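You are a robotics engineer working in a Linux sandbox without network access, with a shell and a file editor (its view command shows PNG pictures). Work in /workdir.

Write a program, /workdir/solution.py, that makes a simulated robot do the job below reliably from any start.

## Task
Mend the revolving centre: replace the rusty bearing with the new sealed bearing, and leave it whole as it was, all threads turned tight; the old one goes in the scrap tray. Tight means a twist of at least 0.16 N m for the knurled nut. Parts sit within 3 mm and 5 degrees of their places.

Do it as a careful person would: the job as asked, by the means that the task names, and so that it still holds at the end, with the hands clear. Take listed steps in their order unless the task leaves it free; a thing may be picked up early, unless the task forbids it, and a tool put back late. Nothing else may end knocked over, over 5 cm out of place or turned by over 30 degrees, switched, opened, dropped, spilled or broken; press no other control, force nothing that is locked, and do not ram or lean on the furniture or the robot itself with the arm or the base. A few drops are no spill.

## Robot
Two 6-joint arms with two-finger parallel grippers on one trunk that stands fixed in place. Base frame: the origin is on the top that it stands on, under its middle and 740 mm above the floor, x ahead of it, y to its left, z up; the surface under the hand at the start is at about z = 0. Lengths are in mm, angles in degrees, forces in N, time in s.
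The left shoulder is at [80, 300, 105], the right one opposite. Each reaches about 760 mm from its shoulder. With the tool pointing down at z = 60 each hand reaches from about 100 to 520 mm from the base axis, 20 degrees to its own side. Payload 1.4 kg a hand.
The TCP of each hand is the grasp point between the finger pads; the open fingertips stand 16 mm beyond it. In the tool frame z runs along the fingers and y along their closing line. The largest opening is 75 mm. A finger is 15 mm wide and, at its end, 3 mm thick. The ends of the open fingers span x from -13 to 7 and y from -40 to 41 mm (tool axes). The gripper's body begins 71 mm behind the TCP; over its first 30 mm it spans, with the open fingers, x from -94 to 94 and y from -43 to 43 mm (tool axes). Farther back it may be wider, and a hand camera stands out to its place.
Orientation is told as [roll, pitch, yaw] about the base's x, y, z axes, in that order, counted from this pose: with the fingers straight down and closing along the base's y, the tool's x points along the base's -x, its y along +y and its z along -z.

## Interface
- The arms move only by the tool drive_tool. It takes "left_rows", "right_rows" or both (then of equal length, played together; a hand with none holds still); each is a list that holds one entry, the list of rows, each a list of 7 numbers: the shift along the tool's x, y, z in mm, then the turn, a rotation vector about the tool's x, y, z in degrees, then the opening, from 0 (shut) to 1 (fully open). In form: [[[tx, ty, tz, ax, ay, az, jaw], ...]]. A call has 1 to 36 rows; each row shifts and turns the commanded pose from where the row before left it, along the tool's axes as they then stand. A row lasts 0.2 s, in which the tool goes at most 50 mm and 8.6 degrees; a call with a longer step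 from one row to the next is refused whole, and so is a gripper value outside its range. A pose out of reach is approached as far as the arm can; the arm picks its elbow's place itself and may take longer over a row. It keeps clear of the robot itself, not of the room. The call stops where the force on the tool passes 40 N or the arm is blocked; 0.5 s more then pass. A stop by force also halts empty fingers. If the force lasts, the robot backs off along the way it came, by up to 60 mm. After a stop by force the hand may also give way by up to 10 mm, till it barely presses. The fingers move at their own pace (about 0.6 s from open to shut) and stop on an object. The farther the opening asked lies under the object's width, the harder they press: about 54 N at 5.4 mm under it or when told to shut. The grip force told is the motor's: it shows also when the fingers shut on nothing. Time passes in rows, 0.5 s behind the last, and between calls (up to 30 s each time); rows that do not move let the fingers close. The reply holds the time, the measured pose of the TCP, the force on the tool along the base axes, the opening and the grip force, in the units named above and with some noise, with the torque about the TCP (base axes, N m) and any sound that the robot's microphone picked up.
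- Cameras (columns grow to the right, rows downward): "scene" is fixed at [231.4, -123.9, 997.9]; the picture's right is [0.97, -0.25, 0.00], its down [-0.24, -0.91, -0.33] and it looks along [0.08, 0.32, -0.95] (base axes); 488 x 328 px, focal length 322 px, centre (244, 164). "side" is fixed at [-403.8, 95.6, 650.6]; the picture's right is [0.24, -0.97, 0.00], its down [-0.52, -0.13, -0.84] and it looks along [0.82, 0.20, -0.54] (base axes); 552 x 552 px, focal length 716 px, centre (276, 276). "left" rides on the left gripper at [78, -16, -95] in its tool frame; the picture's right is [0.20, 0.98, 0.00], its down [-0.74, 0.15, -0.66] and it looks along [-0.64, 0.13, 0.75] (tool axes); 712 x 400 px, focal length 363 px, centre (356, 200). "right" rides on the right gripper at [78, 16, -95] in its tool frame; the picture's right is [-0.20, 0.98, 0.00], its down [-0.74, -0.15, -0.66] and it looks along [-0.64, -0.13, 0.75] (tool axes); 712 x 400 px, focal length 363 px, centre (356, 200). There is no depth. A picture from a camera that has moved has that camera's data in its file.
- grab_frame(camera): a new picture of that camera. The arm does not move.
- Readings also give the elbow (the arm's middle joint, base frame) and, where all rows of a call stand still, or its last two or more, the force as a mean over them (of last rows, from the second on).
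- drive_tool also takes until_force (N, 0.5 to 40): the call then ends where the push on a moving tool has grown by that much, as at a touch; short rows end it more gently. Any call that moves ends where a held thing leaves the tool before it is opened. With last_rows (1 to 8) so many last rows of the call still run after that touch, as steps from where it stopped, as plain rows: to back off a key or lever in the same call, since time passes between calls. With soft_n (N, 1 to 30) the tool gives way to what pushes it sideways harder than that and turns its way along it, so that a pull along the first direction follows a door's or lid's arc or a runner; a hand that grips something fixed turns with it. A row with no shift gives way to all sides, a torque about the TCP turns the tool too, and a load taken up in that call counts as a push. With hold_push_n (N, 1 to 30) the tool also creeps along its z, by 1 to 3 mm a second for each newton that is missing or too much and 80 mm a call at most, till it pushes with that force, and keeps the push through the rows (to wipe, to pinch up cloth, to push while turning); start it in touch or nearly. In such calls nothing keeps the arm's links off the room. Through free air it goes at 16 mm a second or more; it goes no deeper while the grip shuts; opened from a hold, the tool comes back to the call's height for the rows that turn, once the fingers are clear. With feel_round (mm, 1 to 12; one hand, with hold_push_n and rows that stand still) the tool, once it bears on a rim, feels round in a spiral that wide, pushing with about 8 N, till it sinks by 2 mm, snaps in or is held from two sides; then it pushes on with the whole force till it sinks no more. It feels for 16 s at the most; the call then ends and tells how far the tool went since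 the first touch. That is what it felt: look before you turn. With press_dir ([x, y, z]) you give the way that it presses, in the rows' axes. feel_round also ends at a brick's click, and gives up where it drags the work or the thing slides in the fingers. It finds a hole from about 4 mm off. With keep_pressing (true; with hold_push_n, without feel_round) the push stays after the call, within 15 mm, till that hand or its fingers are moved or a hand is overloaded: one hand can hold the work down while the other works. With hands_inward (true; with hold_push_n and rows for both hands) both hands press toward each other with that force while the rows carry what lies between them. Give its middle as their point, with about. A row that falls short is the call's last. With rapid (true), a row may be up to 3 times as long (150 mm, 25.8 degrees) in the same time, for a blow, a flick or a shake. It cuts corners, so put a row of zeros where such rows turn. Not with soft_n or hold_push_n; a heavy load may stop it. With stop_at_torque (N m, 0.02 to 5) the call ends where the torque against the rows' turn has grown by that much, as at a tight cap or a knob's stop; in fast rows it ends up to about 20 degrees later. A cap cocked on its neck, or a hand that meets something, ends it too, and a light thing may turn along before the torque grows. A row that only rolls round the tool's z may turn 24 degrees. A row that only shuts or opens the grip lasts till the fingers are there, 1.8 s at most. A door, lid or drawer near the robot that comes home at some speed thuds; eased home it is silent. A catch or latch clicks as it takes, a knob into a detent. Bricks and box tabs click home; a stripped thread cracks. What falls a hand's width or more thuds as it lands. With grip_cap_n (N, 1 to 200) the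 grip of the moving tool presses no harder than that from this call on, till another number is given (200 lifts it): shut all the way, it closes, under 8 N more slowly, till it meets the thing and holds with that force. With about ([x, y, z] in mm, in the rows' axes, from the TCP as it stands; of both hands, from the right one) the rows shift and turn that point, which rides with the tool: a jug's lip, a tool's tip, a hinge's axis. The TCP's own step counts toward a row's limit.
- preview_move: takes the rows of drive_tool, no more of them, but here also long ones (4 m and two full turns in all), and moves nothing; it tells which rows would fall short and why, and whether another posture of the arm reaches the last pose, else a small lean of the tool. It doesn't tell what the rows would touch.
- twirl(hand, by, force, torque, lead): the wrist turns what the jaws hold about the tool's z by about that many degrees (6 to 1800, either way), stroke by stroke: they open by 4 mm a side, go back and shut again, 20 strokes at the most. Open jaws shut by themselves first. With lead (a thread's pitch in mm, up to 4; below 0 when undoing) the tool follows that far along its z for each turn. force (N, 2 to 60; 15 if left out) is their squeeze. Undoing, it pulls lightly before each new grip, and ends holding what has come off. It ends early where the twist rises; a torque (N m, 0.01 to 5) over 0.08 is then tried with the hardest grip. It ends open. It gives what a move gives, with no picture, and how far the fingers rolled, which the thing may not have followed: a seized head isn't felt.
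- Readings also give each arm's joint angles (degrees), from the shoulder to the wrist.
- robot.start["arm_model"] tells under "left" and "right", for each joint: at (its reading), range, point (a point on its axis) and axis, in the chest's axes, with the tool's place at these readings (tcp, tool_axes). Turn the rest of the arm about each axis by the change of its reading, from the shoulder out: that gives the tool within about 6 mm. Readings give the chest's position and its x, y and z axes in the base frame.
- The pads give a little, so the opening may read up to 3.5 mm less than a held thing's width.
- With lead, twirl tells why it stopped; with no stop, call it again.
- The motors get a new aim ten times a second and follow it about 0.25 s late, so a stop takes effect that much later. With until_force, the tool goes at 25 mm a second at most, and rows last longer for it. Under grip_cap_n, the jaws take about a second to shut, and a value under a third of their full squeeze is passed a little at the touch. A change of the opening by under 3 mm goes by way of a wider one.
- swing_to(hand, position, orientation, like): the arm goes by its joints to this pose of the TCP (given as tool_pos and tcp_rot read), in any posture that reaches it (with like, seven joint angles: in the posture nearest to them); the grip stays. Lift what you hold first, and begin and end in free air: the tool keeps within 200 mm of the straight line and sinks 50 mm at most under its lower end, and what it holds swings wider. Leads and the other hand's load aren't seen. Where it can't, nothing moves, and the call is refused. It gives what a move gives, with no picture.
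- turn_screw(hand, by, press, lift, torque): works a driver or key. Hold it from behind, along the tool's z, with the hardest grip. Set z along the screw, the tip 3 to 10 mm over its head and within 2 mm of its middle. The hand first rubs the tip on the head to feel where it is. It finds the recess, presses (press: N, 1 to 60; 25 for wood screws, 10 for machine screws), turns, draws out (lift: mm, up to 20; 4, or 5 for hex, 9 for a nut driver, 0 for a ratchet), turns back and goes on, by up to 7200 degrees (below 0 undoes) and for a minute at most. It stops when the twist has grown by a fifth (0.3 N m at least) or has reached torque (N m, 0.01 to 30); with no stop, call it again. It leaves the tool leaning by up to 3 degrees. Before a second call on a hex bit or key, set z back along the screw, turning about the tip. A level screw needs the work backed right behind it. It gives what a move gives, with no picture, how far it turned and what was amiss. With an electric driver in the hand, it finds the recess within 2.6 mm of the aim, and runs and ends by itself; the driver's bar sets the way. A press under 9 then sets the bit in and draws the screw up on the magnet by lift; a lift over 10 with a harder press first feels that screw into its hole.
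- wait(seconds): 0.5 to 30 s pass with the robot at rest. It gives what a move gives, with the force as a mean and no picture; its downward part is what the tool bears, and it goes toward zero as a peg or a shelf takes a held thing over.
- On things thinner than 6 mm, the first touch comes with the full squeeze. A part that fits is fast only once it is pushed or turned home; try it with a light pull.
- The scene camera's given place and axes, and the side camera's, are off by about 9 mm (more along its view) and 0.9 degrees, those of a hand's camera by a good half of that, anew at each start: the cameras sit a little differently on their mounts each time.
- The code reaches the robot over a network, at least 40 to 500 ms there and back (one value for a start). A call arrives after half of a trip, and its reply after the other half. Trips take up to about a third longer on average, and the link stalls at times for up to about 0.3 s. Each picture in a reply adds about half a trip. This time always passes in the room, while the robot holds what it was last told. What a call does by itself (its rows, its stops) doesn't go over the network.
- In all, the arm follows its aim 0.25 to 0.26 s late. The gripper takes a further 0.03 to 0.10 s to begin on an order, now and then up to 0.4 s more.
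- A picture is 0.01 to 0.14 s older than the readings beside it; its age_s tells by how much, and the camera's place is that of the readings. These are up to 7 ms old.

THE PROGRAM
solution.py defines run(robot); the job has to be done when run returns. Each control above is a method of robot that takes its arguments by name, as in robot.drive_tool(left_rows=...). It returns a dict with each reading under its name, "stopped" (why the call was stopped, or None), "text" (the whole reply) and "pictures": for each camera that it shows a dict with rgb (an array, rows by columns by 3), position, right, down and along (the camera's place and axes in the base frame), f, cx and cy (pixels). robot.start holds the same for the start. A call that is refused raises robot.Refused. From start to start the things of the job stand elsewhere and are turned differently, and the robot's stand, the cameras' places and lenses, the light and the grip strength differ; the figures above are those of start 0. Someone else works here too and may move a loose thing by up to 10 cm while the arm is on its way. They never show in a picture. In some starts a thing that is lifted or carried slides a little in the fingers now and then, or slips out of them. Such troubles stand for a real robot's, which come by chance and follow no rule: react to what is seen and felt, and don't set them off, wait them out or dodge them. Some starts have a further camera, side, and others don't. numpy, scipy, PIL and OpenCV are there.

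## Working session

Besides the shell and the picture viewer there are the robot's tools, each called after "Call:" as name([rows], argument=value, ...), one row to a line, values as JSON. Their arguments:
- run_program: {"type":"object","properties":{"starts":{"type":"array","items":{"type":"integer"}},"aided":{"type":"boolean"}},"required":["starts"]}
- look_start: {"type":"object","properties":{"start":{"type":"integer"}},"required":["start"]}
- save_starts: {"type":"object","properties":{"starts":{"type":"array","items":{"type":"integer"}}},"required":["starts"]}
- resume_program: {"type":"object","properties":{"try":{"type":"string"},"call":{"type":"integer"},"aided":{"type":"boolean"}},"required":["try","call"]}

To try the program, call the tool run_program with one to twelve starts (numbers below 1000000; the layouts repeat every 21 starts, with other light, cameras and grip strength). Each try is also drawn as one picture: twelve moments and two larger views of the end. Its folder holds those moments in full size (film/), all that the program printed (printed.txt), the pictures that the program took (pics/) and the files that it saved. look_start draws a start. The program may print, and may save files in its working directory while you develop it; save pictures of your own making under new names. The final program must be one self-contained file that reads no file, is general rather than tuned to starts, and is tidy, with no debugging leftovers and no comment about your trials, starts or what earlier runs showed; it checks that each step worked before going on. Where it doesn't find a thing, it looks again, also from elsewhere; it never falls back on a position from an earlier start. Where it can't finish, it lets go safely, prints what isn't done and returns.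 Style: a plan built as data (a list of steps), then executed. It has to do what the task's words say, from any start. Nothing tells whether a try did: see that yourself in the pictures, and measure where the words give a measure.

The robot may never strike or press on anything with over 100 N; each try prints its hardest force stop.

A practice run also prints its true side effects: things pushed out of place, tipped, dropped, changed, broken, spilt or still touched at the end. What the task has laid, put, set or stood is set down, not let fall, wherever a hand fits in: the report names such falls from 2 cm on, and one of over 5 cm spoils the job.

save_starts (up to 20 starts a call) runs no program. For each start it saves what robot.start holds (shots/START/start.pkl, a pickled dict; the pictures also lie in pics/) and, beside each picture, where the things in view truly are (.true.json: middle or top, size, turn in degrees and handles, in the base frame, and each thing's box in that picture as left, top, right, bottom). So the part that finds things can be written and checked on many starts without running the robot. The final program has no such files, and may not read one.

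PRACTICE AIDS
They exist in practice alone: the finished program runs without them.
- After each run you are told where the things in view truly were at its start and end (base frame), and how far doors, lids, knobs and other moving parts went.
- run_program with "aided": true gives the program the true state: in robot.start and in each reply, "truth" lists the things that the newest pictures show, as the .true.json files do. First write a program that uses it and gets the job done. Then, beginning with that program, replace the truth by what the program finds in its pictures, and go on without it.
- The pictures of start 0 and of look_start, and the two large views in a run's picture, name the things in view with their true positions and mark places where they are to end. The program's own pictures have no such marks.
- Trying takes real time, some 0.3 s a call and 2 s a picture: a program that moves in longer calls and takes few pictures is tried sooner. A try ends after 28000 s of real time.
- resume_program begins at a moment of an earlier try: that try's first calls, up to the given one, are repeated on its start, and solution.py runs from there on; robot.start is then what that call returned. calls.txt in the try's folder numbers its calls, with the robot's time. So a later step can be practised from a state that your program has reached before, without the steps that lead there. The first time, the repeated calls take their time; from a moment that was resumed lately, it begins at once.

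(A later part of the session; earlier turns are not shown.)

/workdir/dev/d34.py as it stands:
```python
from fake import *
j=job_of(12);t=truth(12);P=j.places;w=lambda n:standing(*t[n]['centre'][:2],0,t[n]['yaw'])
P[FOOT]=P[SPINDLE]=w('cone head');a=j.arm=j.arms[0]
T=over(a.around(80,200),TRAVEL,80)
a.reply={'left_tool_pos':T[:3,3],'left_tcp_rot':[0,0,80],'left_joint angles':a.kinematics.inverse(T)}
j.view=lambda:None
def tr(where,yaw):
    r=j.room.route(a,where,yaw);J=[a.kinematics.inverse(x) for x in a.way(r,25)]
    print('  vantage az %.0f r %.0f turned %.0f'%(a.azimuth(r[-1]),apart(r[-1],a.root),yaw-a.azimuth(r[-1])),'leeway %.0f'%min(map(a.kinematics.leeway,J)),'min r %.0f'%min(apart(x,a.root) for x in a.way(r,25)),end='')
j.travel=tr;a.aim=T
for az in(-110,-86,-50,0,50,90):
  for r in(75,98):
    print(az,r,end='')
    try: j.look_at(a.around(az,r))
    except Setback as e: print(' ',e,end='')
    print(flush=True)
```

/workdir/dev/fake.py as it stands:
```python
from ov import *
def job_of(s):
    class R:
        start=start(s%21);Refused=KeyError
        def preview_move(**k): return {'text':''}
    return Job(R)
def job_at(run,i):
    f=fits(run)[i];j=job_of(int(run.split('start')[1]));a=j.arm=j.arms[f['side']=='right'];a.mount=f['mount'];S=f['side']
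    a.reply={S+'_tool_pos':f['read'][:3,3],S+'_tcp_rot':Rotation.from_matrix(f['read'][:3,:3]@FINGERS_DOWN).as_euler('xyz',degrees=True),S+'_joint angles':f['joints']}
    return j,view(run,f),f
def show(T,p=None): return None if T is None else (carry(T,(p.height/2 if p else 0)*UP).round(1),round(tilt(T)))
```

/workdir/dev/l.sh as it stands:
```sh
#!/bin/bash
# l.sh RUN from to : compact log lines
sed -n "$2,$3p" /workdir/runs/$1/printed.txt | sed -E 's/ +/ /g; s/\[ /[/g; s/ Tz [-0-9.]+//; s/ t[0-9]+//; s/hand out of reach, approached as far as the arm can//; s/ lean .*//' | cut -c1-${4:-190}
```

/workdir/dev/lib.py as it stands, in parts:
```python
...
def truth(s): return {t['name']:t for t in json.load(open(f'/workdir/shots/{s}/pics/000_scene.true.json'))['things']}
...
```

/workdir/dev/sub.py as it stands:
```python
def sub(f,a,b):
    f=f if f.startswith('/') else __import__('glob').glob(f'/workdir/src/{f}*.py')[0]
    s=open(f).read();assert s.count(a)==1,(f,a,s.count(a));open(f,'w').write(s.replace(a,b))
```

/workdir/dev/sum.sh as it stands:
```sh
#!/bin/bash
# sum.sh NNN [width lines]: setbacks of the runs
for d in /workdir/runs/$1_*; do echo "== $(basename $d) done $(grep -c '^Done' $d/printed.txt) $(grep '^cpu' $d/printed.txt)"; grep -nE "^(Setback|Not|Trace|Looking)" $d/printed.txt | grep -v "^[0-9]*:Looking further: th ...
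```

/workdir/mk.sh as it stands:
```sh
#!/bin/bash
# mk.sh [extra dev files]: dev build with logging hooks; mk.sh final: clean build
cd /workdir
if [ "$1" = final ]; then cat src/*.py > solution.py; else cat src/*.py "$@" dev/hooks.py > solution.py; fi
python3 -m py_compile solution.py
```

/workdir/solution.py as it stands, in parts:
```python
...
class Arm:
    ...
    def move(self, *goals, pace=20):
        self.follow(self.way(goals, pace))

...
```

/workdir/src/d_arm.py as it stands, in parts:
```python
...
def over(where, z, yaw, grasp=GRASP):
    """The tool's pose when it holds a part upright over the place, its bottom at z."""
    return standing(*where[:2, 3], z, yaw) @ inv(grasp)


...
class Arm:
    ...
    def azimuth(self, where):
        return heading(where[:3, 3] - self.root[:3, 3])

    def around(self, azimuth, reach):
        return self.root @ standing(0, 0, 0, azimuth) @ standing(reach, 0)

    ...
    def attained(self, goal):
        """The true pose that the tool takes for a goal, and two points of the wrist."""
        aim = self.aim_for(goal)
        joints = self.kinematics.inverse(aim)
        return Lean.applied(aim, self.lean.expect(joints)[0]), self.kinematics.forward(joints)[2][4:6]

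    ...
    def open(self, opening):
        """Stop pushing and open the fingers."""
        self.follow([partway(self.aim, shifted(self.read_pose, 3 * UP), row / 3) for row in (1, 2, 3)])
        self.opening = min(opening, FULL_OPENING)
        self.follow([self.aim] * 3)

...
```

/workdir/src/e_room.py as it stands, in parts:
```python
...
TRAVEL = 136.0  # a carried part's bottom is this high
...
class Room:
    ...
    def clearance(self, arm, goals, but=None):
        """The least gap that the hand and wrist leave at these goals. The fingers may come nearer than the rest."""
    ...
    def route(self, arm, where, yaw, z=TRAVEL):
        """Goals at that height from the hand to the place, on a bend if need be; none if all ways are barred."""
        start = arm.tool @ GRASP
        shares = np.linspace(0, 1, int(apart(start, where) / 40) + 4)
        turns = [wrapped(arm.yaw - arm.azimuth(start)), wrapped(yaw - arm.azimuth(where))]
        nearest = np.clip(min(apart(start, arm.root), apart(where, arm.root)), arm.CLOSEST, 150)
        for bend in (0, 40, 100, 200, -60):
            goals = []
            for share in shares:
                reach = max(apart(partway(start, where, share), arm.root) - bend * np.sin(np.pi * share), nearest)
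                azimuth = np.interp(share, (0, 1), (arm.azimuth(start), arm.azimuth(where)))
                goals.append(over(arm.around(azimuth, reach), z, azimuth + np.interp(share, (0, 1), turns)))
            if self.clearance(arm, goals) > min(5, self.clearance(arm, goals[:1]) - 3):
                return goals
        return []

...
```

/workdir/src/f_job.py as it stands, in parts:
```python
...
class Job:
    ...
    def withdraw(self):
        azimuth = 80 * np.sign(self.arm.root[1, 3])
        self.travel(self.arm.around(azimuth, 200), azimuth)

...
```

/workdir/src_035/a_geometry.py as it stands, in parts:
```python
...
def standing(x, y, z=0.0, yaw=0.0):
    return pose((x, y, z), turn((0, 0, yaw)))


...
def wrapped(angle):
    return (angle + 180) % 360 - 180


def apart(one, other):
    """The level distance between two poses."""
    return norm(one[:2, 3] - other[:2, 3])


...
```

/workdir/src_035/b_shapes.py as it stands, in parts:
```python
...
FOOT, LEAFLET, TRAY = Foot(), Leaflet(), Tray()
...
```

View /workdir/v/m.png

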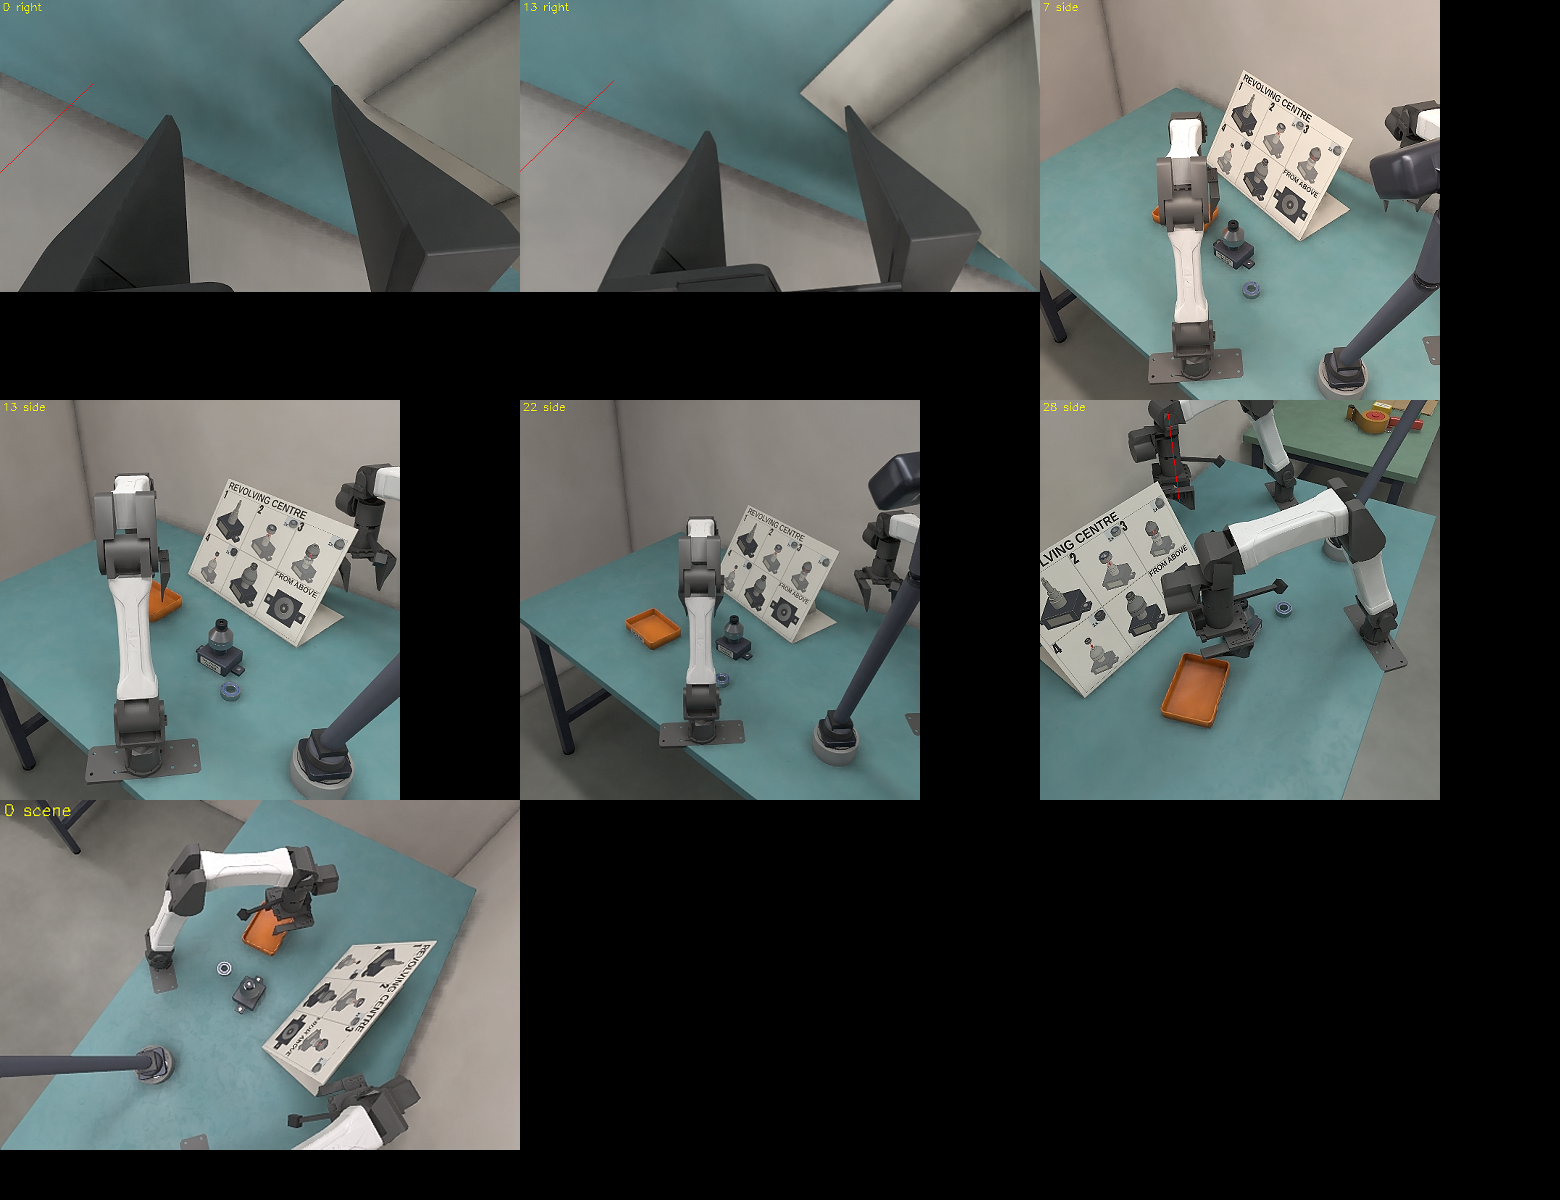

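```bash
cd /workdir/dev
python3 - <<'E'
from sub import sub
s=open('../src/e_room.py').read()
a=s.index("        turns = [wrapped(arm.yaw");b=s.index("            if self.clearance(arm, goals) > min(5")
sub('e_',s[a:b],'''        azimuths = np.linspace(arm.azimuth(start), arm.azimuth(where), len(shares))
        yaws = azimuths + np.linspace(wrapped(arm.yaw - azimuths[0]), wrapped(yaw - azimuths[-1]), len(shares))
        ends, swing = np.array([apart(start, arm.root), apart(where, arm.root)]), np.radians(min(np.ptp(azimuths), 170))
        straight = np.cos(swing / 2) / np.cos(swing * (shares - 0.5)) / np.interp(shares, (0, 1), 1 / ends)
        for bend in (0, 40, 100, 200, -60):
            reaches = np.maximum(straight - bend * np.sin(np.pi * shares), ends.min().clip(arm.CLOSEST, 150))
            goals = [over(arm.around(azimuth, reach), z, yaw) for azimuth, reach, yaw in zip(azimuths, reaches, yaws)]
''')
sub('f_','self.arm.around(azimuth, 200)','self.arm.around(azimuth, 160)')
E
timeout 300 python3 d34.py; cat > d36.py <<'E'
from fake import *
for s in(0,1,7,13,15):
    j=job_of(s);a=j.arm=j.arms[1];t=truth(s)
    if 'leaflet' in t: j.places[LEAFLET]=standing(*t['leaflet']['centre'][:2],0,t['leaflet']['yaw'])
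    n=np.array([.7071,-.7071,0])
    for r in(200,160):
        R=j.room.route(a,a.around(-80,r),-80);print(s,r,[round((a.attained(g)[1]@n).max()) for g in R])
for p in((307,-341,-20.4),(288,-357,-24.8),(250,-391,-35)): print('blocked',round((a.attained(over(standing(*p[:2]),TRAVEL,p[2]))[1]@n).max()))
E
python3 d36.py; cd ..; for r in 158 159 150; do grep -A1 -E "best_stance|TRUE sealed" runs/039_start$r/printed.txt | grep -E "best_stance|^  c|TRUE sealed" | cut -c1-60 | tr '\n' ';' | sed -E 's/ +/ /g' | cut -c1-1200; echo; done
```

```text
-110 75  vantage az -139 r 118 turned 54 leeway 3 min r 112
-110 98  vantage az -128 r 118 turned 43 leeway 3 min r 113
-86 75  vantage az -115 r 118 turned 54 leeway 3 min r 113
-86 98  vantage az -104 r 118 turned 43 leeway 3 min r 114
-50 75  vantage az -79 r 118 turned 54 leeway 3 min r 113
-50 98  vantage az -68 r 118 turned 43 leeway 3 min r 114
0 75  vantage az -29 r 118 turned 54 leeway 3 min r 114
0 98  vantage az -18 r 118 turned 43 leeway 3 min r 115
50 75  vantage az 21 r 118 turned 54 leeway 3 min r 115
50 98  vantage az 32 r 118 turned 43 leeway 3 min r 115
90 75  vantage az 61 r 118 turned 54 leeway 3 min r 115
90 98  vantage az 72 r 118 turned 43 leeway 3 min r 115
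0 200 [477, 491, 497, 501, 504, 505, 505, 505, 503, 501, 497, 494, 490, 487]
0 160 [477, 486, 488, 488, 487, 485, 484, 488, 487, 483, 474, 462, 454]
1 200 [476, 490, 496, 501, 503, 505, 505, 504, 503, 500, 497, 494, 490, 487]
1 160 [476, 485, 487, 487, 486, 485, 484, 488, 487, 483, 474, 462, 454]
7 200 [476, 490, 497, 501, 504, 505, 505, 504, 503, 500, 497, 494, 490, 487]
7 160 [476, 485, 487, 487, 487, 485, 484, 487, 487, 482, 474, 462, 454]
13 200 [478, 492, 498, 502, 504, 506, 506, 505, 503, 501, 498, 494, 490, 487]
13 160 [478, 487, 488, 488, 487, 485, 484, 488, 487, 483, 474, 462, 454]
15 200 [436, 451, 462, 471, 478, 483, 487, 488, 489, 489, 488, 487]
15 160 [436, 448, 457, 462, 475, 484, 488, 486, 478, 465, 454]
blocked 531
blocked 532
blocked 534
 TRUE sealed bearing [170.0, 200.0, 8.0] 0 52.0; best_stance (-82.81 0); c117 t339 l travel<set_down 14 [389.4 226.4 156.8] [ 2. ; best_stance (8.13 0); c143 t393 l travel<set_down 6 [377.2 345.1 146.4] [ 0.5 -1; best_stance (65.31 0); c167 t445 l travel<set_down 6 [146.7 485.7 150.5] [ 1. -1; best_stance (-112.72 0); c197 t476 l travel<look_at 18 [147.7 216.4 156.6] [ -0.4 ; best_stance (-113.53 0); c216 t484 l travel<pick_up 11 [171. 192.6 151.1] [ 1.2 ; TRUE sealed bearing [116.0, 218.0, 8.0] 0 60.0; best_stance (-16.46 -13); c354 t576 l travel<look_at 22 [ 95.8 184.8 156. ] [ -4.7 ; best_stance (-8.10 -13); c455 t622 l travel<look_at 6 [ 93.8 186. 154.1] [ -4.4 -; best_stance (-7.95 -13); c556 t667 l travel<pick_up 8 [123.5 202.2 156.5] [-5.9 -6.; TRUE sealed bearing [238.0, 89.0, 161.0] 15 19.0; TRUE sealed bearing [238.0, 88.0, 161.0] 15 19.0; best_stance (-50.54 -13); c568 t698 l travel<set_down 6 [268. 46.9 175.4] [ -0.6 ; TRUE sealed bearing [273.0, 47.0, 48.0] 2 18.0; TRUE sealed bearing [272.0, 48.0, 8.0] 0 18.0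; best_stance (-50.93 0); c581 t718 l rise<look_at 12 [270.4 42.6 146.6] [ -0.4 -1; best_stance (-50.67 0); c585 t724 l travel<pick_up 6 [270.7 42.2 158. ] [ -0.4

 TRUE sealed bearing [149.0, 217.0, 8.0] 0 159.0; best_stance (-32.73 0); c115 t338 l travel<set_down 6 [263.7 166.6 153.3] [ 0. ; best_stance (57.57 0); c141 t390 l travel<set_down 6 [164.9 464.2 147.2] [ 0.6 3; best_stance (48.08 0); c168 t449 l travel<set_down 6 [267. 535.7 153.3] [ 1.1 -0; best_stance (-43.22 -26); c264 t517 l travel<look_at 18 [127.2 204. 154.1] [ -4.1 ; best_stance (-28.36 -26); c342 t572 l travel<pick_up 5 [148.2 225.8 148.6] [ -1.1 -; TRUE sealed bearing [177.0, 62.0, 155.0] 32 128.0; TRUE sealed bearing [178.0, 61.0, 155.0] 32 127.0; best_stance (-40.95 -26); c362 t621 l travel<set_down 6 [207.2 34.4 167.1] [ 0. ; TRUE sealed bearing [210.0, 18.0, 48.0] 14 146.0; TRUE sealed bearing [211.0, 17.0, 8.0] 0 146.0; best_stance (-60.12 0); c373 t638 l rise<look_at 11 [218.7 26.5 146.4] [ 0.4 -1; best_stance (-59.94 0); c377 t643 l travel<pick_up 5 [214.7 31.4 151.2] [ 1.3 -; TRUE sealed bearing [221.0, 296.0, 130.0] 2 -155.0; TRUE sealed bearing [216.0, 301.0, 124.0] 0 -155.0; TRUE sealed bearing [215.0, 301.0, 126.0] 0 -155.0; TRUE sealed bearing [215.0, 300.0, 66.0] 0 -155.0; best_stance (47.51 0); c415 t722 l rise<look_at 6 [214. 299.6 148.3] [ 0.5 1. ; best_

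 TRUE sealed bearing [123.0, -179.0, 8.0] 0 45.0; best_stance (-73.08 0); c119 t361 l travel<set_down 6 [163.8 -39.3 156.5] [ -3.3 ; best_stance (-16.58 0); c147 t412 l rise<travel 1 [323. 166.9 143.9] [ -2.7 1.5; best_stance (-4.23 0); c176 t468 l travel<set_down 6 [259.9 286.2 152.3] [-2.1 1; best_stance (31.68 0); c202 t502 r travel<look_at 23 [ 111.6 -200.6 153.6] [ 0.7; best_stance (19.17 0); c220 t510 r travel<pick_up 8 [ 124.6 -195.7 151.4] [ 4.4 ; TRUE sealed bearing [146.0, -3.0, 140.0] 2 97.0; TRUE sealed bearing [146.0, -3.0, 140.0] 2 98.0; best_stance (132.34 0); c238 t558 r travel<set_down 10 [163. 25.8 146.4] [ 0.3 ; TRUE sealed bearing [162.0, 48.0, 49.0] 2 158.0; TRUE sealed bearing [163.0, 47.0, 8.0] 0 158.0; best_stance (-118.45 0); c256 t594 l travel<look_at 30 [151.7 75. 153.7] [ -3.5 ; best_stance (-127.45 0); c261 t599 l travel<pick_up 11 [163.5 55.6 152.2] [ -2.9 ; TRUE sealed bearing [261.0, 51.0, 145.0] 3 -126.0; TRUE sealed bearing [265.0, 50.0, 126.0] 1 -125.0; TRUE sealed bearing [265.0, 50.0, 66.0] 0 -125.0; best_stance (-16.72 0); c298 t676 l rise<look_at 7 [260.5 53.4 147.1] [ -2.7 -0.; best_stance (-16.13 0); c303 t682 l travel<pick_up 6 [353.8 153.2
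```

```bash
cd /workdir; for r in 031_start117 028_start75 039_start159; do echo == $r; n=$(grep -n "^Done: put the rusty" runs/$r/printed.txt | head -1 | cut -d: -f1); dev/l.sh $r $n $((n+50)) 130 | grep -E "best_stance|^ c" | head -14; done
```

```text
== 031_start117
 best_stance (-22.73 -26)
 c251 l travel<look_at 21 [114.1 198.9 153.3] [-9.8 -4.4 2.3] F [0.8 0.3 2.1] w 74.8 0.1 
 best_stance (-28.53 -26)
 c308 l travel<pick_up 7 [150.3 229.8 149.2] [-3.8 -3.5 -28. ] F [-0.1 -0.9 -0.7] w 74.8 0.0 
 c309 l settle<close_on 20 [159.4 221.2 79.3] [0.2 29.7 -28.7] F [1.2 -1. 0.4] w 74.8 0.1 
 c311 l settle<close_on 18 [155.3 222.3 44. ] [0.8 29.2 -28.2] F [-1.9 1.2 -0.3] w 74.8 0.0 
 c313 l settle<close_on 17 [154.3 223.2 27. ] [0.6 30. -27.8] F [0.4 0.2 0.6] w 74.5 0.1 
 c314 l settle<close_on 16 [154.8 222.4 27.1] [0.6 29.7 -28.3] F [-1.7 1.1 0.8] w 74.5 0.0 
 c316 l settle<close_on 16 [154.5 222. 26.8] [0.2 30.1 -28.5] F [1.4 0.9 2.3] w 74.4 0.2 
 c317 l settle<close_on 16 [154.5 222. 26.8] [0.1 29.9 -28.6] F [0.8 0.8 1.3] w 74.5 0.0 
 c318 l settle<close_on 16 [154.7 222. 26.6] [0.1 29.9 -28.6] F [-0.5 0.7 2.1] w 74.5 0.0 
 c319 l shut<close_on 4 [154.6 219.6 26.2] [-0.5 29.7 -28.3] F [-1. -0.5 2.4] w 41.4 16.5 
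 c320 l rise<pick_up 11 [148.6 226.1 137.7] [-6.1 -7. -29. ] F [-1.4 0.2 -3.1] w 41.4 16.6 
 c321 l rise<pick_up 1 [145.7 228.2 147.7] [-7.4 -12.5 -28.6] F [-1.4 -1. -3.6] w 41.4 16.3 
== 028_start75
 best_stance (-15.14 0)
 c216 l travel<look_at 23 [143.8 217.4 153.1] [0.2 -6. -45.4] F [0.4 0.8 0.1] w 74.2 0.1 
 best_stance (-27.56 -26)
 c272 l travel<pick_up 5 [157. 232.3 152. ] [-3.6 -4.8 -27.3] F [0.6 -2.1 1. ] w 74.2 0.1 
 c273 l settle<close_on 20 [162.5 225.2 78.1] [0.4 28.9 -27.4] F [-0.3 -0.5 0.4] w 74.2 0.1 
 c275 l settle<close_on 18 [154.4 223.2 44.2] [1. 29.7 -27.2] F [0.3 1.3 -1.5] w 74.2 0.0 
 c277 l settle<close_on 17 [154.2 222.7 27. ] [0.6 30.1 -27.2] F [0.1 0. -0.3] w 74.2 0.1 
 c278 l settle<close_on 16 [154.4 222.5 26.9] [0.4 29.9 -27.6] F [0.6 0.7 3.1] w 74.1 0.0 
 c280 l settle<close_on 16 [154.5 222.2 26.7] [0. 30.4 -27.6] F [2.5 -1.4 3.8] w 74.1 0.1 
 c281 l settle<close_on 16 [154.4 222.1 26.6] [-0.3 30. -27.8] F [1.8 1.1 3.9] w 74.1 0.1 
 c282 l settle<close_on 16 [154.4 222. 26.6] [-0.3 30.3 -27.7] F [2. 1.8 4.8] w 74.1 0.0 
 c283 l shut<close_on 4 [154.4 220.2 26. ] [-0.6 30. -27.5] F [2.8 -0.1 5. ] w 41.5 16.4 
 c284 l rise<pick_up 11 [146.5 226.8 135.3] [-6.3 -7. -28.1] F [-1.4 -0.6 -2.5] w 41.5 17.1 
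 c285 l rise<pick_up 1 [143.2 228.8 144.8] [-7.4 -12.4 -28. ] F [-3.1 -0.8 -3.6] w 41.5 16.6 
== 039_start159
 best_stance (-43.22 -26)
 c264 l travel<look_at 18 [127.2 204. 154.1] [-4.1 -5.8 -18.1] F [1.6 -0.7 1.8] w 74.7 0.0 
 best_stance (-28.36 -26)
 c342 l travel<pick_up 5 [148.2 225.8 148.6] [-1.1 -3.9 -27.9] F [-2.4 0.6 -2.3] w 74.7 0.1 
 c343 l settle<close_on 20 [159. 223.8 80.2] [0.5 29.4 -27.8] F [0.6 0.7 -1.7] w 74.7 0.0 
 c345 l settle<close_on 18 [155.6 221.1 45.2] [0. 29.4 -28.7] F [0.6 -0.7 0. ] w 74.7 0.1 
 c347 l settle<close_on 17 [153.8 223. 26.8] [-0.1 30.1 -28.3] F [-1.2 0.8 -0.7] w 74.7 0.1 
 c348 l settle<close_on 16 [154.7 221.7 26.7] [0.1 29.6 -28.8] F [-0.8 1.5 0.4] w 74.7 0.0 
 c350 l settle<close_on 16 [154.6 221.8 26.6] [0.2 29.2 -28.4] F [-0.4 0.6 2.2] w 74.7 0.0 
 c351 l settle<close_on 16 [154.6 221.8 26.6] [0.1 29.4 -28.1] F [-1.9 1.2 1.7] w 74.6 0.0 
 c352 l settle<close_on 16 [154.8 221.4 26.8] [0.4 29.8 -28.4] F [0.2 0.6 3. ] w 74.6 0.0 
 c353 l shut<close_on 4 [154. 217.4 25.7] [-0.3 29.5 -28. ] F [1.8 -0.5 2.6] w 41.1 17.0 
 c354 l rise<pick_up 11 [146.4 219.5 139.6] [-1.3 -5.7 -28.1] F [0.3 1.6 -3.1] w 41.1 17.4 
 c355 l rise<pick_up 1 [142.6 221.9 149.7] [-2.3 -11.4 -27.8] F [-0.5 1.6 -4.3] w 41.1 16.9 
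```

```bash
cd /workdir && ./mk.sh final && awk 'length>120{print FILENAME": "FNR}' solution.py; wc -l solution.py; python3 - <<'E'
import ast,re,collections
s=open('solution.py').read();t=ast.parse(s);w=collections.Counter(re.findall(r'\w+',s))
names={n.name for n in ast.walk(t) if isinstance(n,(ast.FunctionDef,ast.ClassDef))}|{n.id for n in ast.walk(t) if isinstance(n,ast.Name) and isinstance(n.ctx,ast.Store)}|{n.attr for n in ast.walk(t) if isinstance(n,ast.Attribute) and isinstance(n.ctx,ast.Store)}
print('unused',[n for n in names if w[n]<2])
E
python3 -m pyflakes solution.py 2>&1 | head; grep -nE "truth|open\(\"|pickle|imwrite|start [0-9]|trial run" solution.py; sed -n '/    def best_stance/,/    def free_spot/p' solution.py; sed -n '/    def rise/,/    def recover/p' solution.py; cp solution.py dev/final_b.py
```

```text
1543 solution.py
unused ['run']
python3.13: No module named pyflakes
    def best_stance(self, arm, where, but, cost):
        """The hand's yaw and pitch of least cost and risk on its way down to the place, or None."""
        stances = []
        for turned, pitch in product(range(-130, 131, 10), PITCHES):
            yaw, twist = arm.azimuth(where) + turned, 0.03 * abs(turned)
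            stances.append((twist + cost(over(where, where[2, 3], yaw, pitched(pitch))), twist, yaw, pitch))
        best, choice = np.inf, None
        for least, twist, yaw, pitch in sorted(stances):
            if least + risk(np.inf) >= best:
                break
            descent = [over(where, where[2, 3] + lift, yaw, pitched(pitch)) for lift in (HOVER, 22, 0)]
            descent[:0] = [partway(arm.above(where, TRAVEL, yaw), descent[0], share) for share in (0, 0.35, 0.7)]
            if least + risk(gap := self.clearance(arm, descent, but)) >= best:
                continue
            total = risk(gap) + twist + cost(arm.attained(descent[-1])[0])
            route = total < best and self.route(arm, where, yaw)
            for margin, total in ((16, total), (6, total + risk(gap))):
                if route and total < best and arm.reaches(route, descent, margin):
                    best, choice = total, (yaw, pitch)
        return choice

    def route(self, arm, where, yaw, z=TRAVEL):
        """Goals at that height from the hand to the place, on a bend if need be; none if all ways are barred."""
        start = arm.tool @ GRASP
        shares = np.linspace(0, 1, int(apart(start, where) / 40) + 4)
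        azimuths = np.linspace(arm.azimuth(start), arm.azimuth(where), len(shares))
        yaws = azimuths + np.linspace(wrapped(arm.yaw - azimuths[0]), wrapped(yaw - azimuths[-1]), len(shares))
        ends, swing = np.array([apart(start, arm.root), apart(where, arm.root)]), np.radians(min(np.ptp(azimuths), 170))
        straight = np.cos(swing / 2) / np.cos(swing * (shares - 0.5)) / np.interp(shares, (0, 1), 1 / ends)
        for bend in (0, 40, 100, 200, -60):
            reaches = np.maximum(straight - bend * np.sin(np.pi * shares), ends.min().clip(arm.CLOSEST, 150))
            goals = [over(arm.around(azimuth, reach), z, yaw) for azimuth, reach, yaw in zip(azimuths, reaches, yaws)]
            if self.clearance(arm, goals) > min(5, self.clearance(arm, goals[:1]) - 3):
                return goals
        return []

    def free_spot(self, arms, roomy):
    def rise(self):
        """Lift the hand, and turn it upright once it is clear of the table."""
        here, yaw, z = self.arm.tool @ GRASP, self.arm.yaw, TRAVEL
        for _ in range(TRIES):
            if self.height > TRAVEL - 10:
                return
            hover = [shifted(self.arm.tool, (HOVER - self.height) * UP)] if self.height < HOVER else []
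            self.arm.move(*hover, self.arm.above(here, z, yaw), pace=12)
            z += min(TRAVEL - self.height, 12)
        raise Setback("the hand doesn't come up")

    def travel(self, where, yaw):
        self.rise()
        if not self.held:
            self.arm.opening = FULL_OPENING
        if not (route := self.room.route(self.arm, where, yaw, TRAVEL + 20 * self.askew)):
            raise Setback("there is no free way")
        self.arm.move(*route, route[-1], pace=25)

    def withdraw(self):
        azimuth = 80 * np.sign(self.arm.root[1, 3])
        self.travel(self.arm.around(azimuth, 160), azimuth)

    def recover(self):
```

```bash
cd /workdir/dev && python3 - <<'E'
from sub import sub
sub('e_','''        ends, swing = np.array([apart(start, arm.root), apart(where, arm.root)]), np.radians(min(np.ptp(azimuths), 170))
''','''        ends = np.array([apart(start, arm.root), apart(where, arm.root)])
        swing = np.radians(min(np.ptp(azimuths), 170))
''')
sub('e_','''[over(arm.around(azimuth, reach), z, yaw) for azimuth, reach, yaw in zip(azimuths, reaches, yaws)]''','''[over(point, z, turned) for point, turned in zip(map(arm.around, azimuths, reaches), yaws)]''')
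sub('f_','''self.arm.move(*route, route[-1], pace=25)
''','''self.arm.move(*route, route[-1], pace=25)  # a row at rest lets the arm catch up
''')
E
python3 d36.py | head -2; cd ..; ./mk.sh final; awk 'length>120' solution.py; cp solution.py dev/final_b.py; md5sum solution.py
```

```text
0 200 [477, 491, 497, 501, 504, 505, 505, 505, 503, 501, 497, 494, 490, 487]
0 160 [477, 486, 488, 488, 487, 485, 484, 488, 487, 483, 474, 462, 454]
a5aefb7e46ff961dc2fbd5451d0023d2  solution.py
```

Call:
run_program(starts=[162,163,164,165,166,167,168,169,170,171,172,173])

```text
start 162: the program ran to its end; ended at 1168 s after 538 calls; force stops 0; side effects: none; picture: runs/040_start162/film.png
truly, at the start (base frame, mm): sealed bearing middle [188.0, 92.0, 8.0], turned 134.0 degrees; cone head middle [293.0, 131.0, 79.0], turned -135.0 degrees; knurled nut middle [293.0, 131.0, 108.0], turned -135.0 degrees; scrap top [436.0, 339.0, 4.0], turned -105.0 degrees; scrap tray middle [436.0, 339.0, 15.0], turned -105.0 degrees; leaflet middle [424.0, -85.0, 133.0], turned -156.0 degrees
truly, at the end (base frame, mm): sealed bearing middle [294.0, 131.0, 66.0], turned 90.0 degrees; cone head middle [293.0, 131.0, 79.0], turned 135.0 degrees; knurled nut middle [293.0, 131.0, 108.0], turned 32.0 degrees; rusty bearing middle [435.0, 348.0, 12.0], turned -90.0 degrees; scrap top [434.0, 348.0, 4.0], turned -105.0 degrees; scrap tray middle [434.0, 348.0, 15.0], turned -105.0 degrees
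Done: find the revolving centre.
Done: unscrew the nut and lay it aside.
Done: lift the cone head off and lay it aside.
Done: put the rusty bearing in the scrap tray.
Setback in 'fit the sealed bearing': the hand doesn't get there.
Done: fit the sealed bearing.
Done: put the cone head back.
Done: put the nut on its thread.
Done: turn the nut tight.
Done: check that the rusty bearing is still in the tray.
Done: take the hand away.

start 163: the program ran to its end; ended at 1456 s after 535 calls; force stops 0; side effects: none; picture: runs/040_start163/film.png
truly, at the start (base frame, mm): sealed bearing middle [242.0, 65.0, 8.0], turned 35.0 degrees; cone head middle [265.0, 200.0, 79.0], turned -90.0 degrees; knurled nut middle [265.0, 200.0, 108.0], turned -90.0 degrees; scrap top [302.0, 455.0, 4.0], turned -83.0 degrees; leaflet middle [550.0, 243.0, 133.0], turned -103.0 degrees; scrap tray middle [302.0, 455.0, 15.0], turned -83.0 degrees
truly, at the end (base frame, mm): sealed bearing middle [265.0, 200.0, 66.0], turned 61.0 degrees; cone head middle [265.0, 200.0, 79.0], turned -125.0 degrees; knurled nut middle [265.0, 200.0, 108.0], turned 68.0 degrees; rusty bearing middle [299.0, 464.0, 12.0], turned -29.0 degrees; scrap top [302.0, 455.0, 4.0], turned -83.0 degrees; scrap tray middle [302.0, 455.0, 15.0], turned -83.0 degrees
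Done: find the revolving centre.
Done: unscrew the nut and lay it aside.
Done: lift the cone head off and lay it aside.
Done: put the rusty bearing in the scrap tray.
Done: fit the sealed bearing.
Setback in 'put the cone head back': stopped in row 12 (left hand): the held thing left the tool; the commanded pose is now the measured one.
Looking further: the part isn't where it was.
Looking further: the part isn't where it was.
Done: put the cone head back.
Done: put the nut on its thread.
Done: turn the nut tight.
Done: check that the rusty bearing is still in the tray.
Done: take the hand away.

start 164: the program ran to its end; ended at 1128 s after 470 calls; force stops 0; side effects: none; picture: runs/040_start164/film.png
truly, at the start (base frame, mm): sealed bearing middle [345.0, 202.0, 8.0], turned 143.0 degrees; cone head middle [265.0, 300.0, 79.0], turned -90.0 degrees; knurled nut middle [265.0, 300.0, 108.0], turned -90.0 degrees; scrap top [307.0, 539.0, 4.0], turned -60.0 degrees; leaflet middle [529.0, 248.0, 133.0], turned -87.0 degrees; scrap tray middle [307.0, 539.0, 15.0], turned -60.0 degrees
truly, at the end (base frame, mm): sealed bearing middle [265.0, 300.0, 66.0], turned 151.0 degrees; cone head middle [265.0, 300.0, 79.0], turned -92.0 degrees; knurled nut middle [265.0, 300.0, 108.0], turned 58.0 degrees; rusty bearing middle [312.0, 544.0, 12.0], turned -46.0 degrees; scrap top [307.0, 539.0, 4.0], turned -60.0 degrees; scrap tray middle [307.0, 539.0, 15.0], turned -60.0 degrees
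Done: find the revolving centre.
Done: unscrew the nut and lay it aside.
Done: lift the cone head off and lay it aside.
Done: put the rusty bearing in the scrap tray.
Done: fit the sealed bearing.
Done: put the cone head back.
Done: put the nut on its thread.
Done: turn the nut tight.
Done: check that the rusty bearing is still in the tray.
Done: take the hand away.

start 165: the program ran to its end; ended at 1290 s after 520 calls; force stops 0; side effects: none; picture: runs/040_start165/film.png
truly, at the start (base frame, mm): sealed bearing middle [95.0, 125.0, 8.0], turned 173.0 degrees; cone head middle [265.0, 250.0, 79.0], turned -90.0 degrees; knurled nut middle [265.0, 250.0, 108.0], turned -90.0 degrees; scrap top [214.0, 405.0, 4.0], turned -114.0 degrees; leaflet middle [544.0, 340.0, 133.0], turned -80.0 degrees; scrap tray middle [214.0, 405.0, 15.0], turned -114.0 degrees
truly, at the end (base frame, mm): sealed bearing middle [265.0, 250.0, 66.0], turned -140.0 degrees; cone head middle [265.0, 250.0, 79.0], turned -144.0 degrees; knurled nut middle [265.0, 250.0, 108.0], turned 56.0 degrees; rusty bearing middle [220.0, 402.0, 12.0], turned -42.0 degrees; scrap top [214.0, 405.0, 4.0], turned -114.0 degrees; scrap tray middle [214.0, 405.0, 15.0], turned -114.0 degrees
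Done: find the revolving centre.
Done: unscrew the nut and lay it aside.
Done: lift the cone head off and lay it aside.
Done: put the rusty bearing in the scrap tray.
Done: fit the sealed bearing.
Setback in 'put the cone head back': stopped in row 13 (left hand): the held thing left the tool; the commanded pose is now the measured one.
Done: put the cone head back.
Done: put the nut on its thread.
Done: turn the nut tight.
Done: check that the rusty bearing is still in the tray.
Done: take the hand away.

start 166: the program ran to its end; ended at 1109 s after 482 calls; force stops 0; side effects: none; picture: runs/040_start166/film.png
truly, at the start (base frame, mm): sealed bearing middle [305.0, 129.0, 8.0], turned 71.0 degrees; cone head middle [265.0, 300.0, 79.0], turned -90.0 degrees; knurled nut middle [265.0, 300.0, 108.0], turned -90.0 degrees; scrap top [141.0, 539.0, 4.0], turned -96.0 degrees; leaflet middle [536.0, 321.0, 133.0], turned -90.0 degrees; scrap tray middle [141.0, 539.0, 15.0], turned -96.0 degrees
truly, at the end (base frame, mm): sealed bearing middle [265.0, 300.0, 66.0], turned 107.0 degrees; cone head middle [265.0, 300.0, 79.0], turned -89.0 degrees; knurled nut middle [265.0, 300.0, 108.0], turned 43.0 degrees; rusty bearing middle [144.0, 544.0, 12.0], turned -19.0 degrees; scrap top [141.0, 539.0, 4.0], turned -96.0 degrees; scrap tray middle [141.0, 539.0, 15.0], turned -96.0 degrees
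Done: find the revolving centre.
Done: unscrew the nut and lay it aside.
Done: lift the cone head off and lay it aside.
Done: put the rusty bearing in the scrap tray.
Done: fit the sealed bearing.
Done: put the cone head back.
Done: put the nut on its thread.
Done: turn the nut tight.
Done: check that the rusty bearing is still in the tray.
Done: take the hand away.

start 167: the program ran to its end; ended at 1149 s after 488 calls; force stops 0; side effects: none; picture: runs/040_start167/film.png
truly, at the start (base frame, mm): sealed bearing middle [325.0, 122.0, 8.0], turned 45.0 degrees; cone head middle [265.0, 200.0, 79.0], turned -90.0 degrees; knurled nut middle [265.0, 200.0, 108.0], turned -90.0 degrees; scrap top [242.0, 386.0, 4.0], turned -83.0 degrees; leaflet middle [528.0, 224.0, 133.0], turned -89.0 degrees; scrap tray middle [242.0, 386.0, 15.0], turned -83.0 degrees
truly, at the end (base frame, mm): sealed bearing middle [265.0, 200.0, 66.0], turned 15.0 degrees; cone head middle [265.0, 200.0, 79.0], turned -109.0 degrees; knurled nut middle [265.0, 200.0, 108.0], turned 69.0 degrees; rusty bearing middle [241.0, 391.0, 12.0], turned -34.0 degrees; scrap top [242.0, 386.0, 4.0], turned -83.0 degrees; scrap tray middle [242.0, 386.0, 15.0], turned -83.0 degrees
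Done: find the revolving centre.
Done: unscrew the nut and lay it aside.
Done: lift the cone head off and lay it aside.
Done: put the rusty bearing in the scrap tray.
Done: fit the sealed bearing.
Done: put the cone head back.
Done: put the nut on its thread.
Done: turn the nut tight.
Done: check that the rusty bearing is still in the tray.
Done: take the hand away.

start 168: the program ran to its end; ended at 1636 s after 1007 calls; force stops 0; side effects: tc bearing is still touched; picture: runs/040_start168/film.png
truly, at the start (base frame, mm): sealed bearing middle [240.0, 224.0, 8.0], turned 142.0 degrees; cone head middle [293.0, 131.0, 79.0], turned -135.0 degrees; knurled nut middle [293.0, 131.0, 108.0], turned -135.0 degrees; scrap top [401.0, 318.0, 4.0], turned -132.0 degrees; scrap tray middle [401.0, 318.0, 15.0], turned -132.0 degrees; leaflet middle [518.0, 10.0, 133.0], turned -147.0 degrees
truly, at the end (base frame, mm): sealed bearing middle [154.0, 281.0, 138.0], turned 150.0 degrees; cone head middle [238.0, 361.0, 20.0], turned -70.0 degrees; knurled nut middle [190.0, 18.0, 8.0], turned -102.0 degrees; rusty bearing middle [409.0, 315.0, 12.0], turned -96.0 degrees; scrap top [401.0, 316.0, 4.0], turned -133.0 degrees; scrap tray middle [401.0, 316.0, 15.0], turned -133.0 degrees; leaflet middle [518.0, 10.0, 133.0], turned -147.0 degrees
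Done: find the revolving centre.
Done: unscrew the nut and lay it aside.
Done: lift the cone head off and lay it aside.
Done: put the rusty bearing in the scrap tray.
Setback in 'fit the sealed bearing': the part isn't where it was.
Looking further: the part isn't where it was.
Setback in 'fit the sealed bearing': the hand doesn't come up.
Setback in 'fit the sealed bearing': the hand doesn't come up.
Setback in 'fit the sealed bearing': the hand doesn't come up.
Setback in 'fit the sealed bearing': the place can't be looked at.
Setback in 'fit the sealed bearing': the place can't be looked at.
Setback in 'let go safely': the place can't be looked at.
Setback in 'let go safely': the place can't be looked at.
Setback in 'let go safely': the place can't be looked at.
Setback in 'let go safely': the place can't be looked at.
Setback in 'let go safely': the place can't be looked at.
Setback in 'let go safely': the place can't be looked at.
Not done: fit the sealed bearing; put the cone head back; put the nut on its thread; turn the nut tight; check that the rusty bearing is still in the tray; take the hand away.

start 169: the program ran to its end; ended at 300 s after 28 calls; force stops 0; side effects: none; picture: runs/040_start169/film.png
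truly, at the start (base frame, mm): sealed bearing middle [229.0, 244.0, 8.0], turned 72.0 degrees; cone head middle [364.0, 202.0, 79.0], turned -135.0 degrees; knurled nut middle [364.0, 202.0, 108.0], turned -135.0 degrees; scrap top [460.0, 441.0, 4.0], turned -143.0 degrees; scrap tray middle [460.0, 441.0, 15.0], turned -143.0 degrees; leaflet middle [609.0, 56.0, 133.0], turned -148.0 degrees
truly, at the end (base frame, mm): sealed bearing middle [229.0, 244.0, 8.0], turned 72.0 degrees; cone head middle [364.0, 202.0, 79.0], turned -135.0 degrees; knurled nut middle [364.0, 202.0, 108.0], turned -135.0 degrees; scrap top [460.0, 441.0, 4.0], turned -143.0 degrees; scrap tray middle [460.0, 441.0, 15.0], turned -143.0 degrees
Setback in 'find the revolving centre': the place can't be looked at.
Setback in 'find the revolving centre': the place can't be looked at.
Setback in 'find the revolving centre': the place can't be looked at.
Setback in 'find the revolving centre': the place can't be looked at.
Setback in 'find the revolving centre': the place can't be looked at.
Setback in 'find the revolving centre': the place can't be looked at.
Done: let go safely.
Not done: find the revolving centre; unscrew the nut and lay it aside; lift the cone head off and lay it aside; put the rusty bearing in the scrap tray; fit the sealed bearing; put the cone head back; put the nut on its thread; turn the nut tight; check that the rusty bearing is still in the tray; take the hand away.

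start 170: the program ran to its end; ended at 1165 s after 482 calls; force stops 0; side effects: none; picture: runs/040_start170/film.png
truly, at the start (base frame, mm): sealed bearing middle [345.0, 157.0, 8.0], turned 10.0 degrees; cone head middle [265.0, 250.0, 79.0], turned -90.0 degrees; knurled nut middle [265.0, 250.0, 108.0], turned -90.0 degrees; scrap top [332.0, 455.0, 4.0], turned -96.0 degrees; leaflet middle [566.0, 237.0, 133.0], turned -98.0 degrees; scrap tray middle [332.0, 455.0, 15.0], turned -96.0 degrees
truly, at the end (base frame, mm): sealed bearing middle [265.0, 250.0, 66.0], turned 12.0 degrees; cone head middle [265.0, 250.0, 79.0], turned -90.0 degrees; knurled nut middle [265.0, 250.0, 108.0], turned 61.0 degrees; rusty bearing middle [338.0, 459.0, 12.0], turned -47.0 degrees; scrap top [332.0, 455.0, 4.0], turned -96.0 degrees; scrap tray middle [332.0, 455.0, 15.0], turned -96.0 degrees
Done: find the revolving centre.
Done: unscrew the nut and lay it aside.
Done: lift the cone head off and lay it aside.
Done: put the rusty bearing in the scrap tray.
Done: fit the sealed bearing.
Done: put the cone head back.
Done: put the nut on its thread.
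Done: turn the nut tight.
Done: check that the rusty bearing is still in the tray.
Done: take the hand away.

start 171: the program ran to its end; ended at 1440 s after 640 calls; force stops 0; side effects: none; picture: runs/040_start171/film.png
truly, at the start (base frame, mm): sealed bearing middle [123.0, -179.0, 8.0], turned 45.0 degrees; cone head middle [265.0, 50.0, 79.0], turned -90.0 degrees; knurled nut middle [265.0, 50.0, 108.0], turned -90.0 degrees; scrap top [261.0, 283.0, 4.0], turned -59.0 degrees; scrap tray middle [261.0, 283.0, 15.0], turned -59.0 degrees; leaflet middle [515.0, -34.0, 133.0], turned -100.0 degrees
truly, at the end (base frame, mm): sealed bearing middle [265.0, 50.0, 66.0], turned 149.0 degrees; cone head middle [265.0, 50.0, 79.0], turned -91.0 degrees; knurled nut middle [265.0, 50.0, 108.0], turned 71.0 degrees; rusty bearing middle [263.0, 292.0, 12.0], turned -44.0 degrees; scrap top [262.0, 288.0, 4.0], turned -59.0 degrees; scrap tray middle [262.0, 288.0, 15.0], turned -59.0 degrees
Done: find the revolving centre.
Done: unscrew the nut and lay it aside.
Done: lift the cone head off and lay it aside.
Done: put the rusty bearing in the scrap tray.
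Setback in 'fit the sealed bearing': stopped in row 13 (right hand): the held thing left the tool; the commanded pose is now the measured one.
Setback in 'fit the sealed bearing': the arm falls short.
Setback in 'fit the sealed bearing': stopped in row 10 (left hand): the held thing left the tool; the commanded pose is now the measured one.
Done: fit the sealed bearing.
Done: put the cone head back.
Done: put the nut on its thread.
Done: turn the nut tight.
Done: check that the rusty bearing is still in the tray.
Done: take the hand away.

start 172: the program ran to its end; ended at 1198 s after 540 calls; force stops 0; side effects: none; picture: runs/040_start172/film.png
truly, at the start (base frame, mm): sealed bearing middle [215.0, 98.0, 8.0], turned 103.0 degrees; cone head middle [265.0, 250.0, 79.0], turned -90.0 degrees; knurled nut middle [265.0, 250.0, 108.0], turned -90.0 degrees; scrap top [188.0, 511.0, 4.0], turned -115.0 degrees; leaflet middle [521.0, 117.0, 133.0], turned -84.0 degrees; scrap tray middle [188.0, 511.0, 15.0], turned -115.0 degrees
truly, at the end (base frame, mm): sealed bearing middle [265.0, 250.0, 66.0], turned 140.0 degrees; cone head middle [265.0, 250.0, 79.0], turned 21.0 degrees; knurled nut middle [265.0, 250.0, 108.0], turned 74.0 degrees; rusty bearing middle [188.0, 512.0, 12.0], turned -21.0 degrees; scrap top [188.0, 511.0, 4.0], turned -115.0 degrees; scrap tray middle [188.0, 511.0, 15.0], turned -115.0 degrees
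Done: find the revolving centre.
Done: unscrew the nut and lay it aside.
Done: lift the cone head off and lay it aside.
Done: put the rusty bearing in the scrap tray.
Done: fit the sealed bearing.
Setback in 'put the cone head back': the part isn't where it was.
Looking further: the part isn't where it was.
Done: put the cone head back.
Done: put the nut on its thread.
Done: turn the nut tight.
Done: check that the rusty bearing is still in the tray.
Done: take the hand away.

start 173: the program ran to its end; ended at 1044 s after 475 calls; force stops 0; side effects: none; picture: runs/040_start173/film.png
truly, at the start (base frame, mm): sealed bearing middle [256.0, 93.0, 8.0], turned 35.0 degrees; cone head middle [265.0, 200.0, 79.0], turned -90.0 degrees; knurled nut middle [265.0, 200.0, 108.0], turned -90.0 degrees; scrap top [292.0, 488.0, 4.0], turned -102.0 degrees; scrap tray middle [292.0, 488.0, 15.0], turned -102.0 degrees; leaflet middle [528.0, 126.0, 133.0], turned -72.0 degrees
truly, at the end (base frame, mm): sealed bearing middle [265.0, 200.0, 66.0], turned 66.0 degrees; cone head middle [265.0, 200.0, 79.0], turned -90.0 degrees; knurled nut middle [265.0, 200.0, 108.0], turned 54.0 degrees; rusty bearing middle [292.0, 489.0, 12.0], turned -25.0 degrees; scrap top [292.0, 488.0, 4.0], turned -102.0 degrees; scrap tray middle [292.0, 488.0, 15.0], turned -102.0 degrees
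Done: find the revolving centre.
Done: unscrew the nut and lay it aside.
Done: lift the cone head off and lay it aside.
Done: put the rusty bearing in the scrap tray.
Done: fit the sealed bearing.
Done: put the cone head back.
Done: put the nut on its thread.
Done: turn the nut tight.
Done: check that the rusty bearing is still in the tray.
Done: take the hand away.
```

```bash
cd /workdir; dev/sum.sh 040 110 8
```

```text
== 040_start162 done 10 
1 5: fit the sealed b: the hand doesn't get there.
== 040_start163 done 10 
1 6: put the cone hea: the held thing left the tool; the commanded pose is now the measured one.
== 040_start164 done 10 
== 040_start165 done 10 
1 6: put the cone hea: the held thing left the tool; the commanded pose is now the measured one.
== 040_start166 done 10 
== 040_start167 done 10 
== 040_start168 done 4 
1 5: fit the sealed b: the part isn't where it was.
3 7: fit the sealed b: the hand doesn't come up.
2 10: fit the sealed b: the place can't be looked at.
6 12: let go safely': t be looked at.
1 18:Not done: fit the sealed bearing; put the cone head back; put the nut on its thread; turn the nut tight; ch
== 040_start169 done 1 
6 1: find the revolvi: the place can't be looked at.
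1 8:Not done: find the revolving centre; unscrew the nut and lay it aside; lift the cone head off and lay it asi
== 040_start170 done 10 
== 040_start171 done 10 
1 5: fit the sealed b: the held thing left the tool; the commanded pose is now the measured one.
1 6: fit the sealed b: the arm falls short.
1 7: fit the sealed b: the held thing left the tool; the commanded pose is now the measured one.
== 040_start172 done 10 
1 6: put the cone hea: the part isn't where it was.
== 040_start173 done 10 
```

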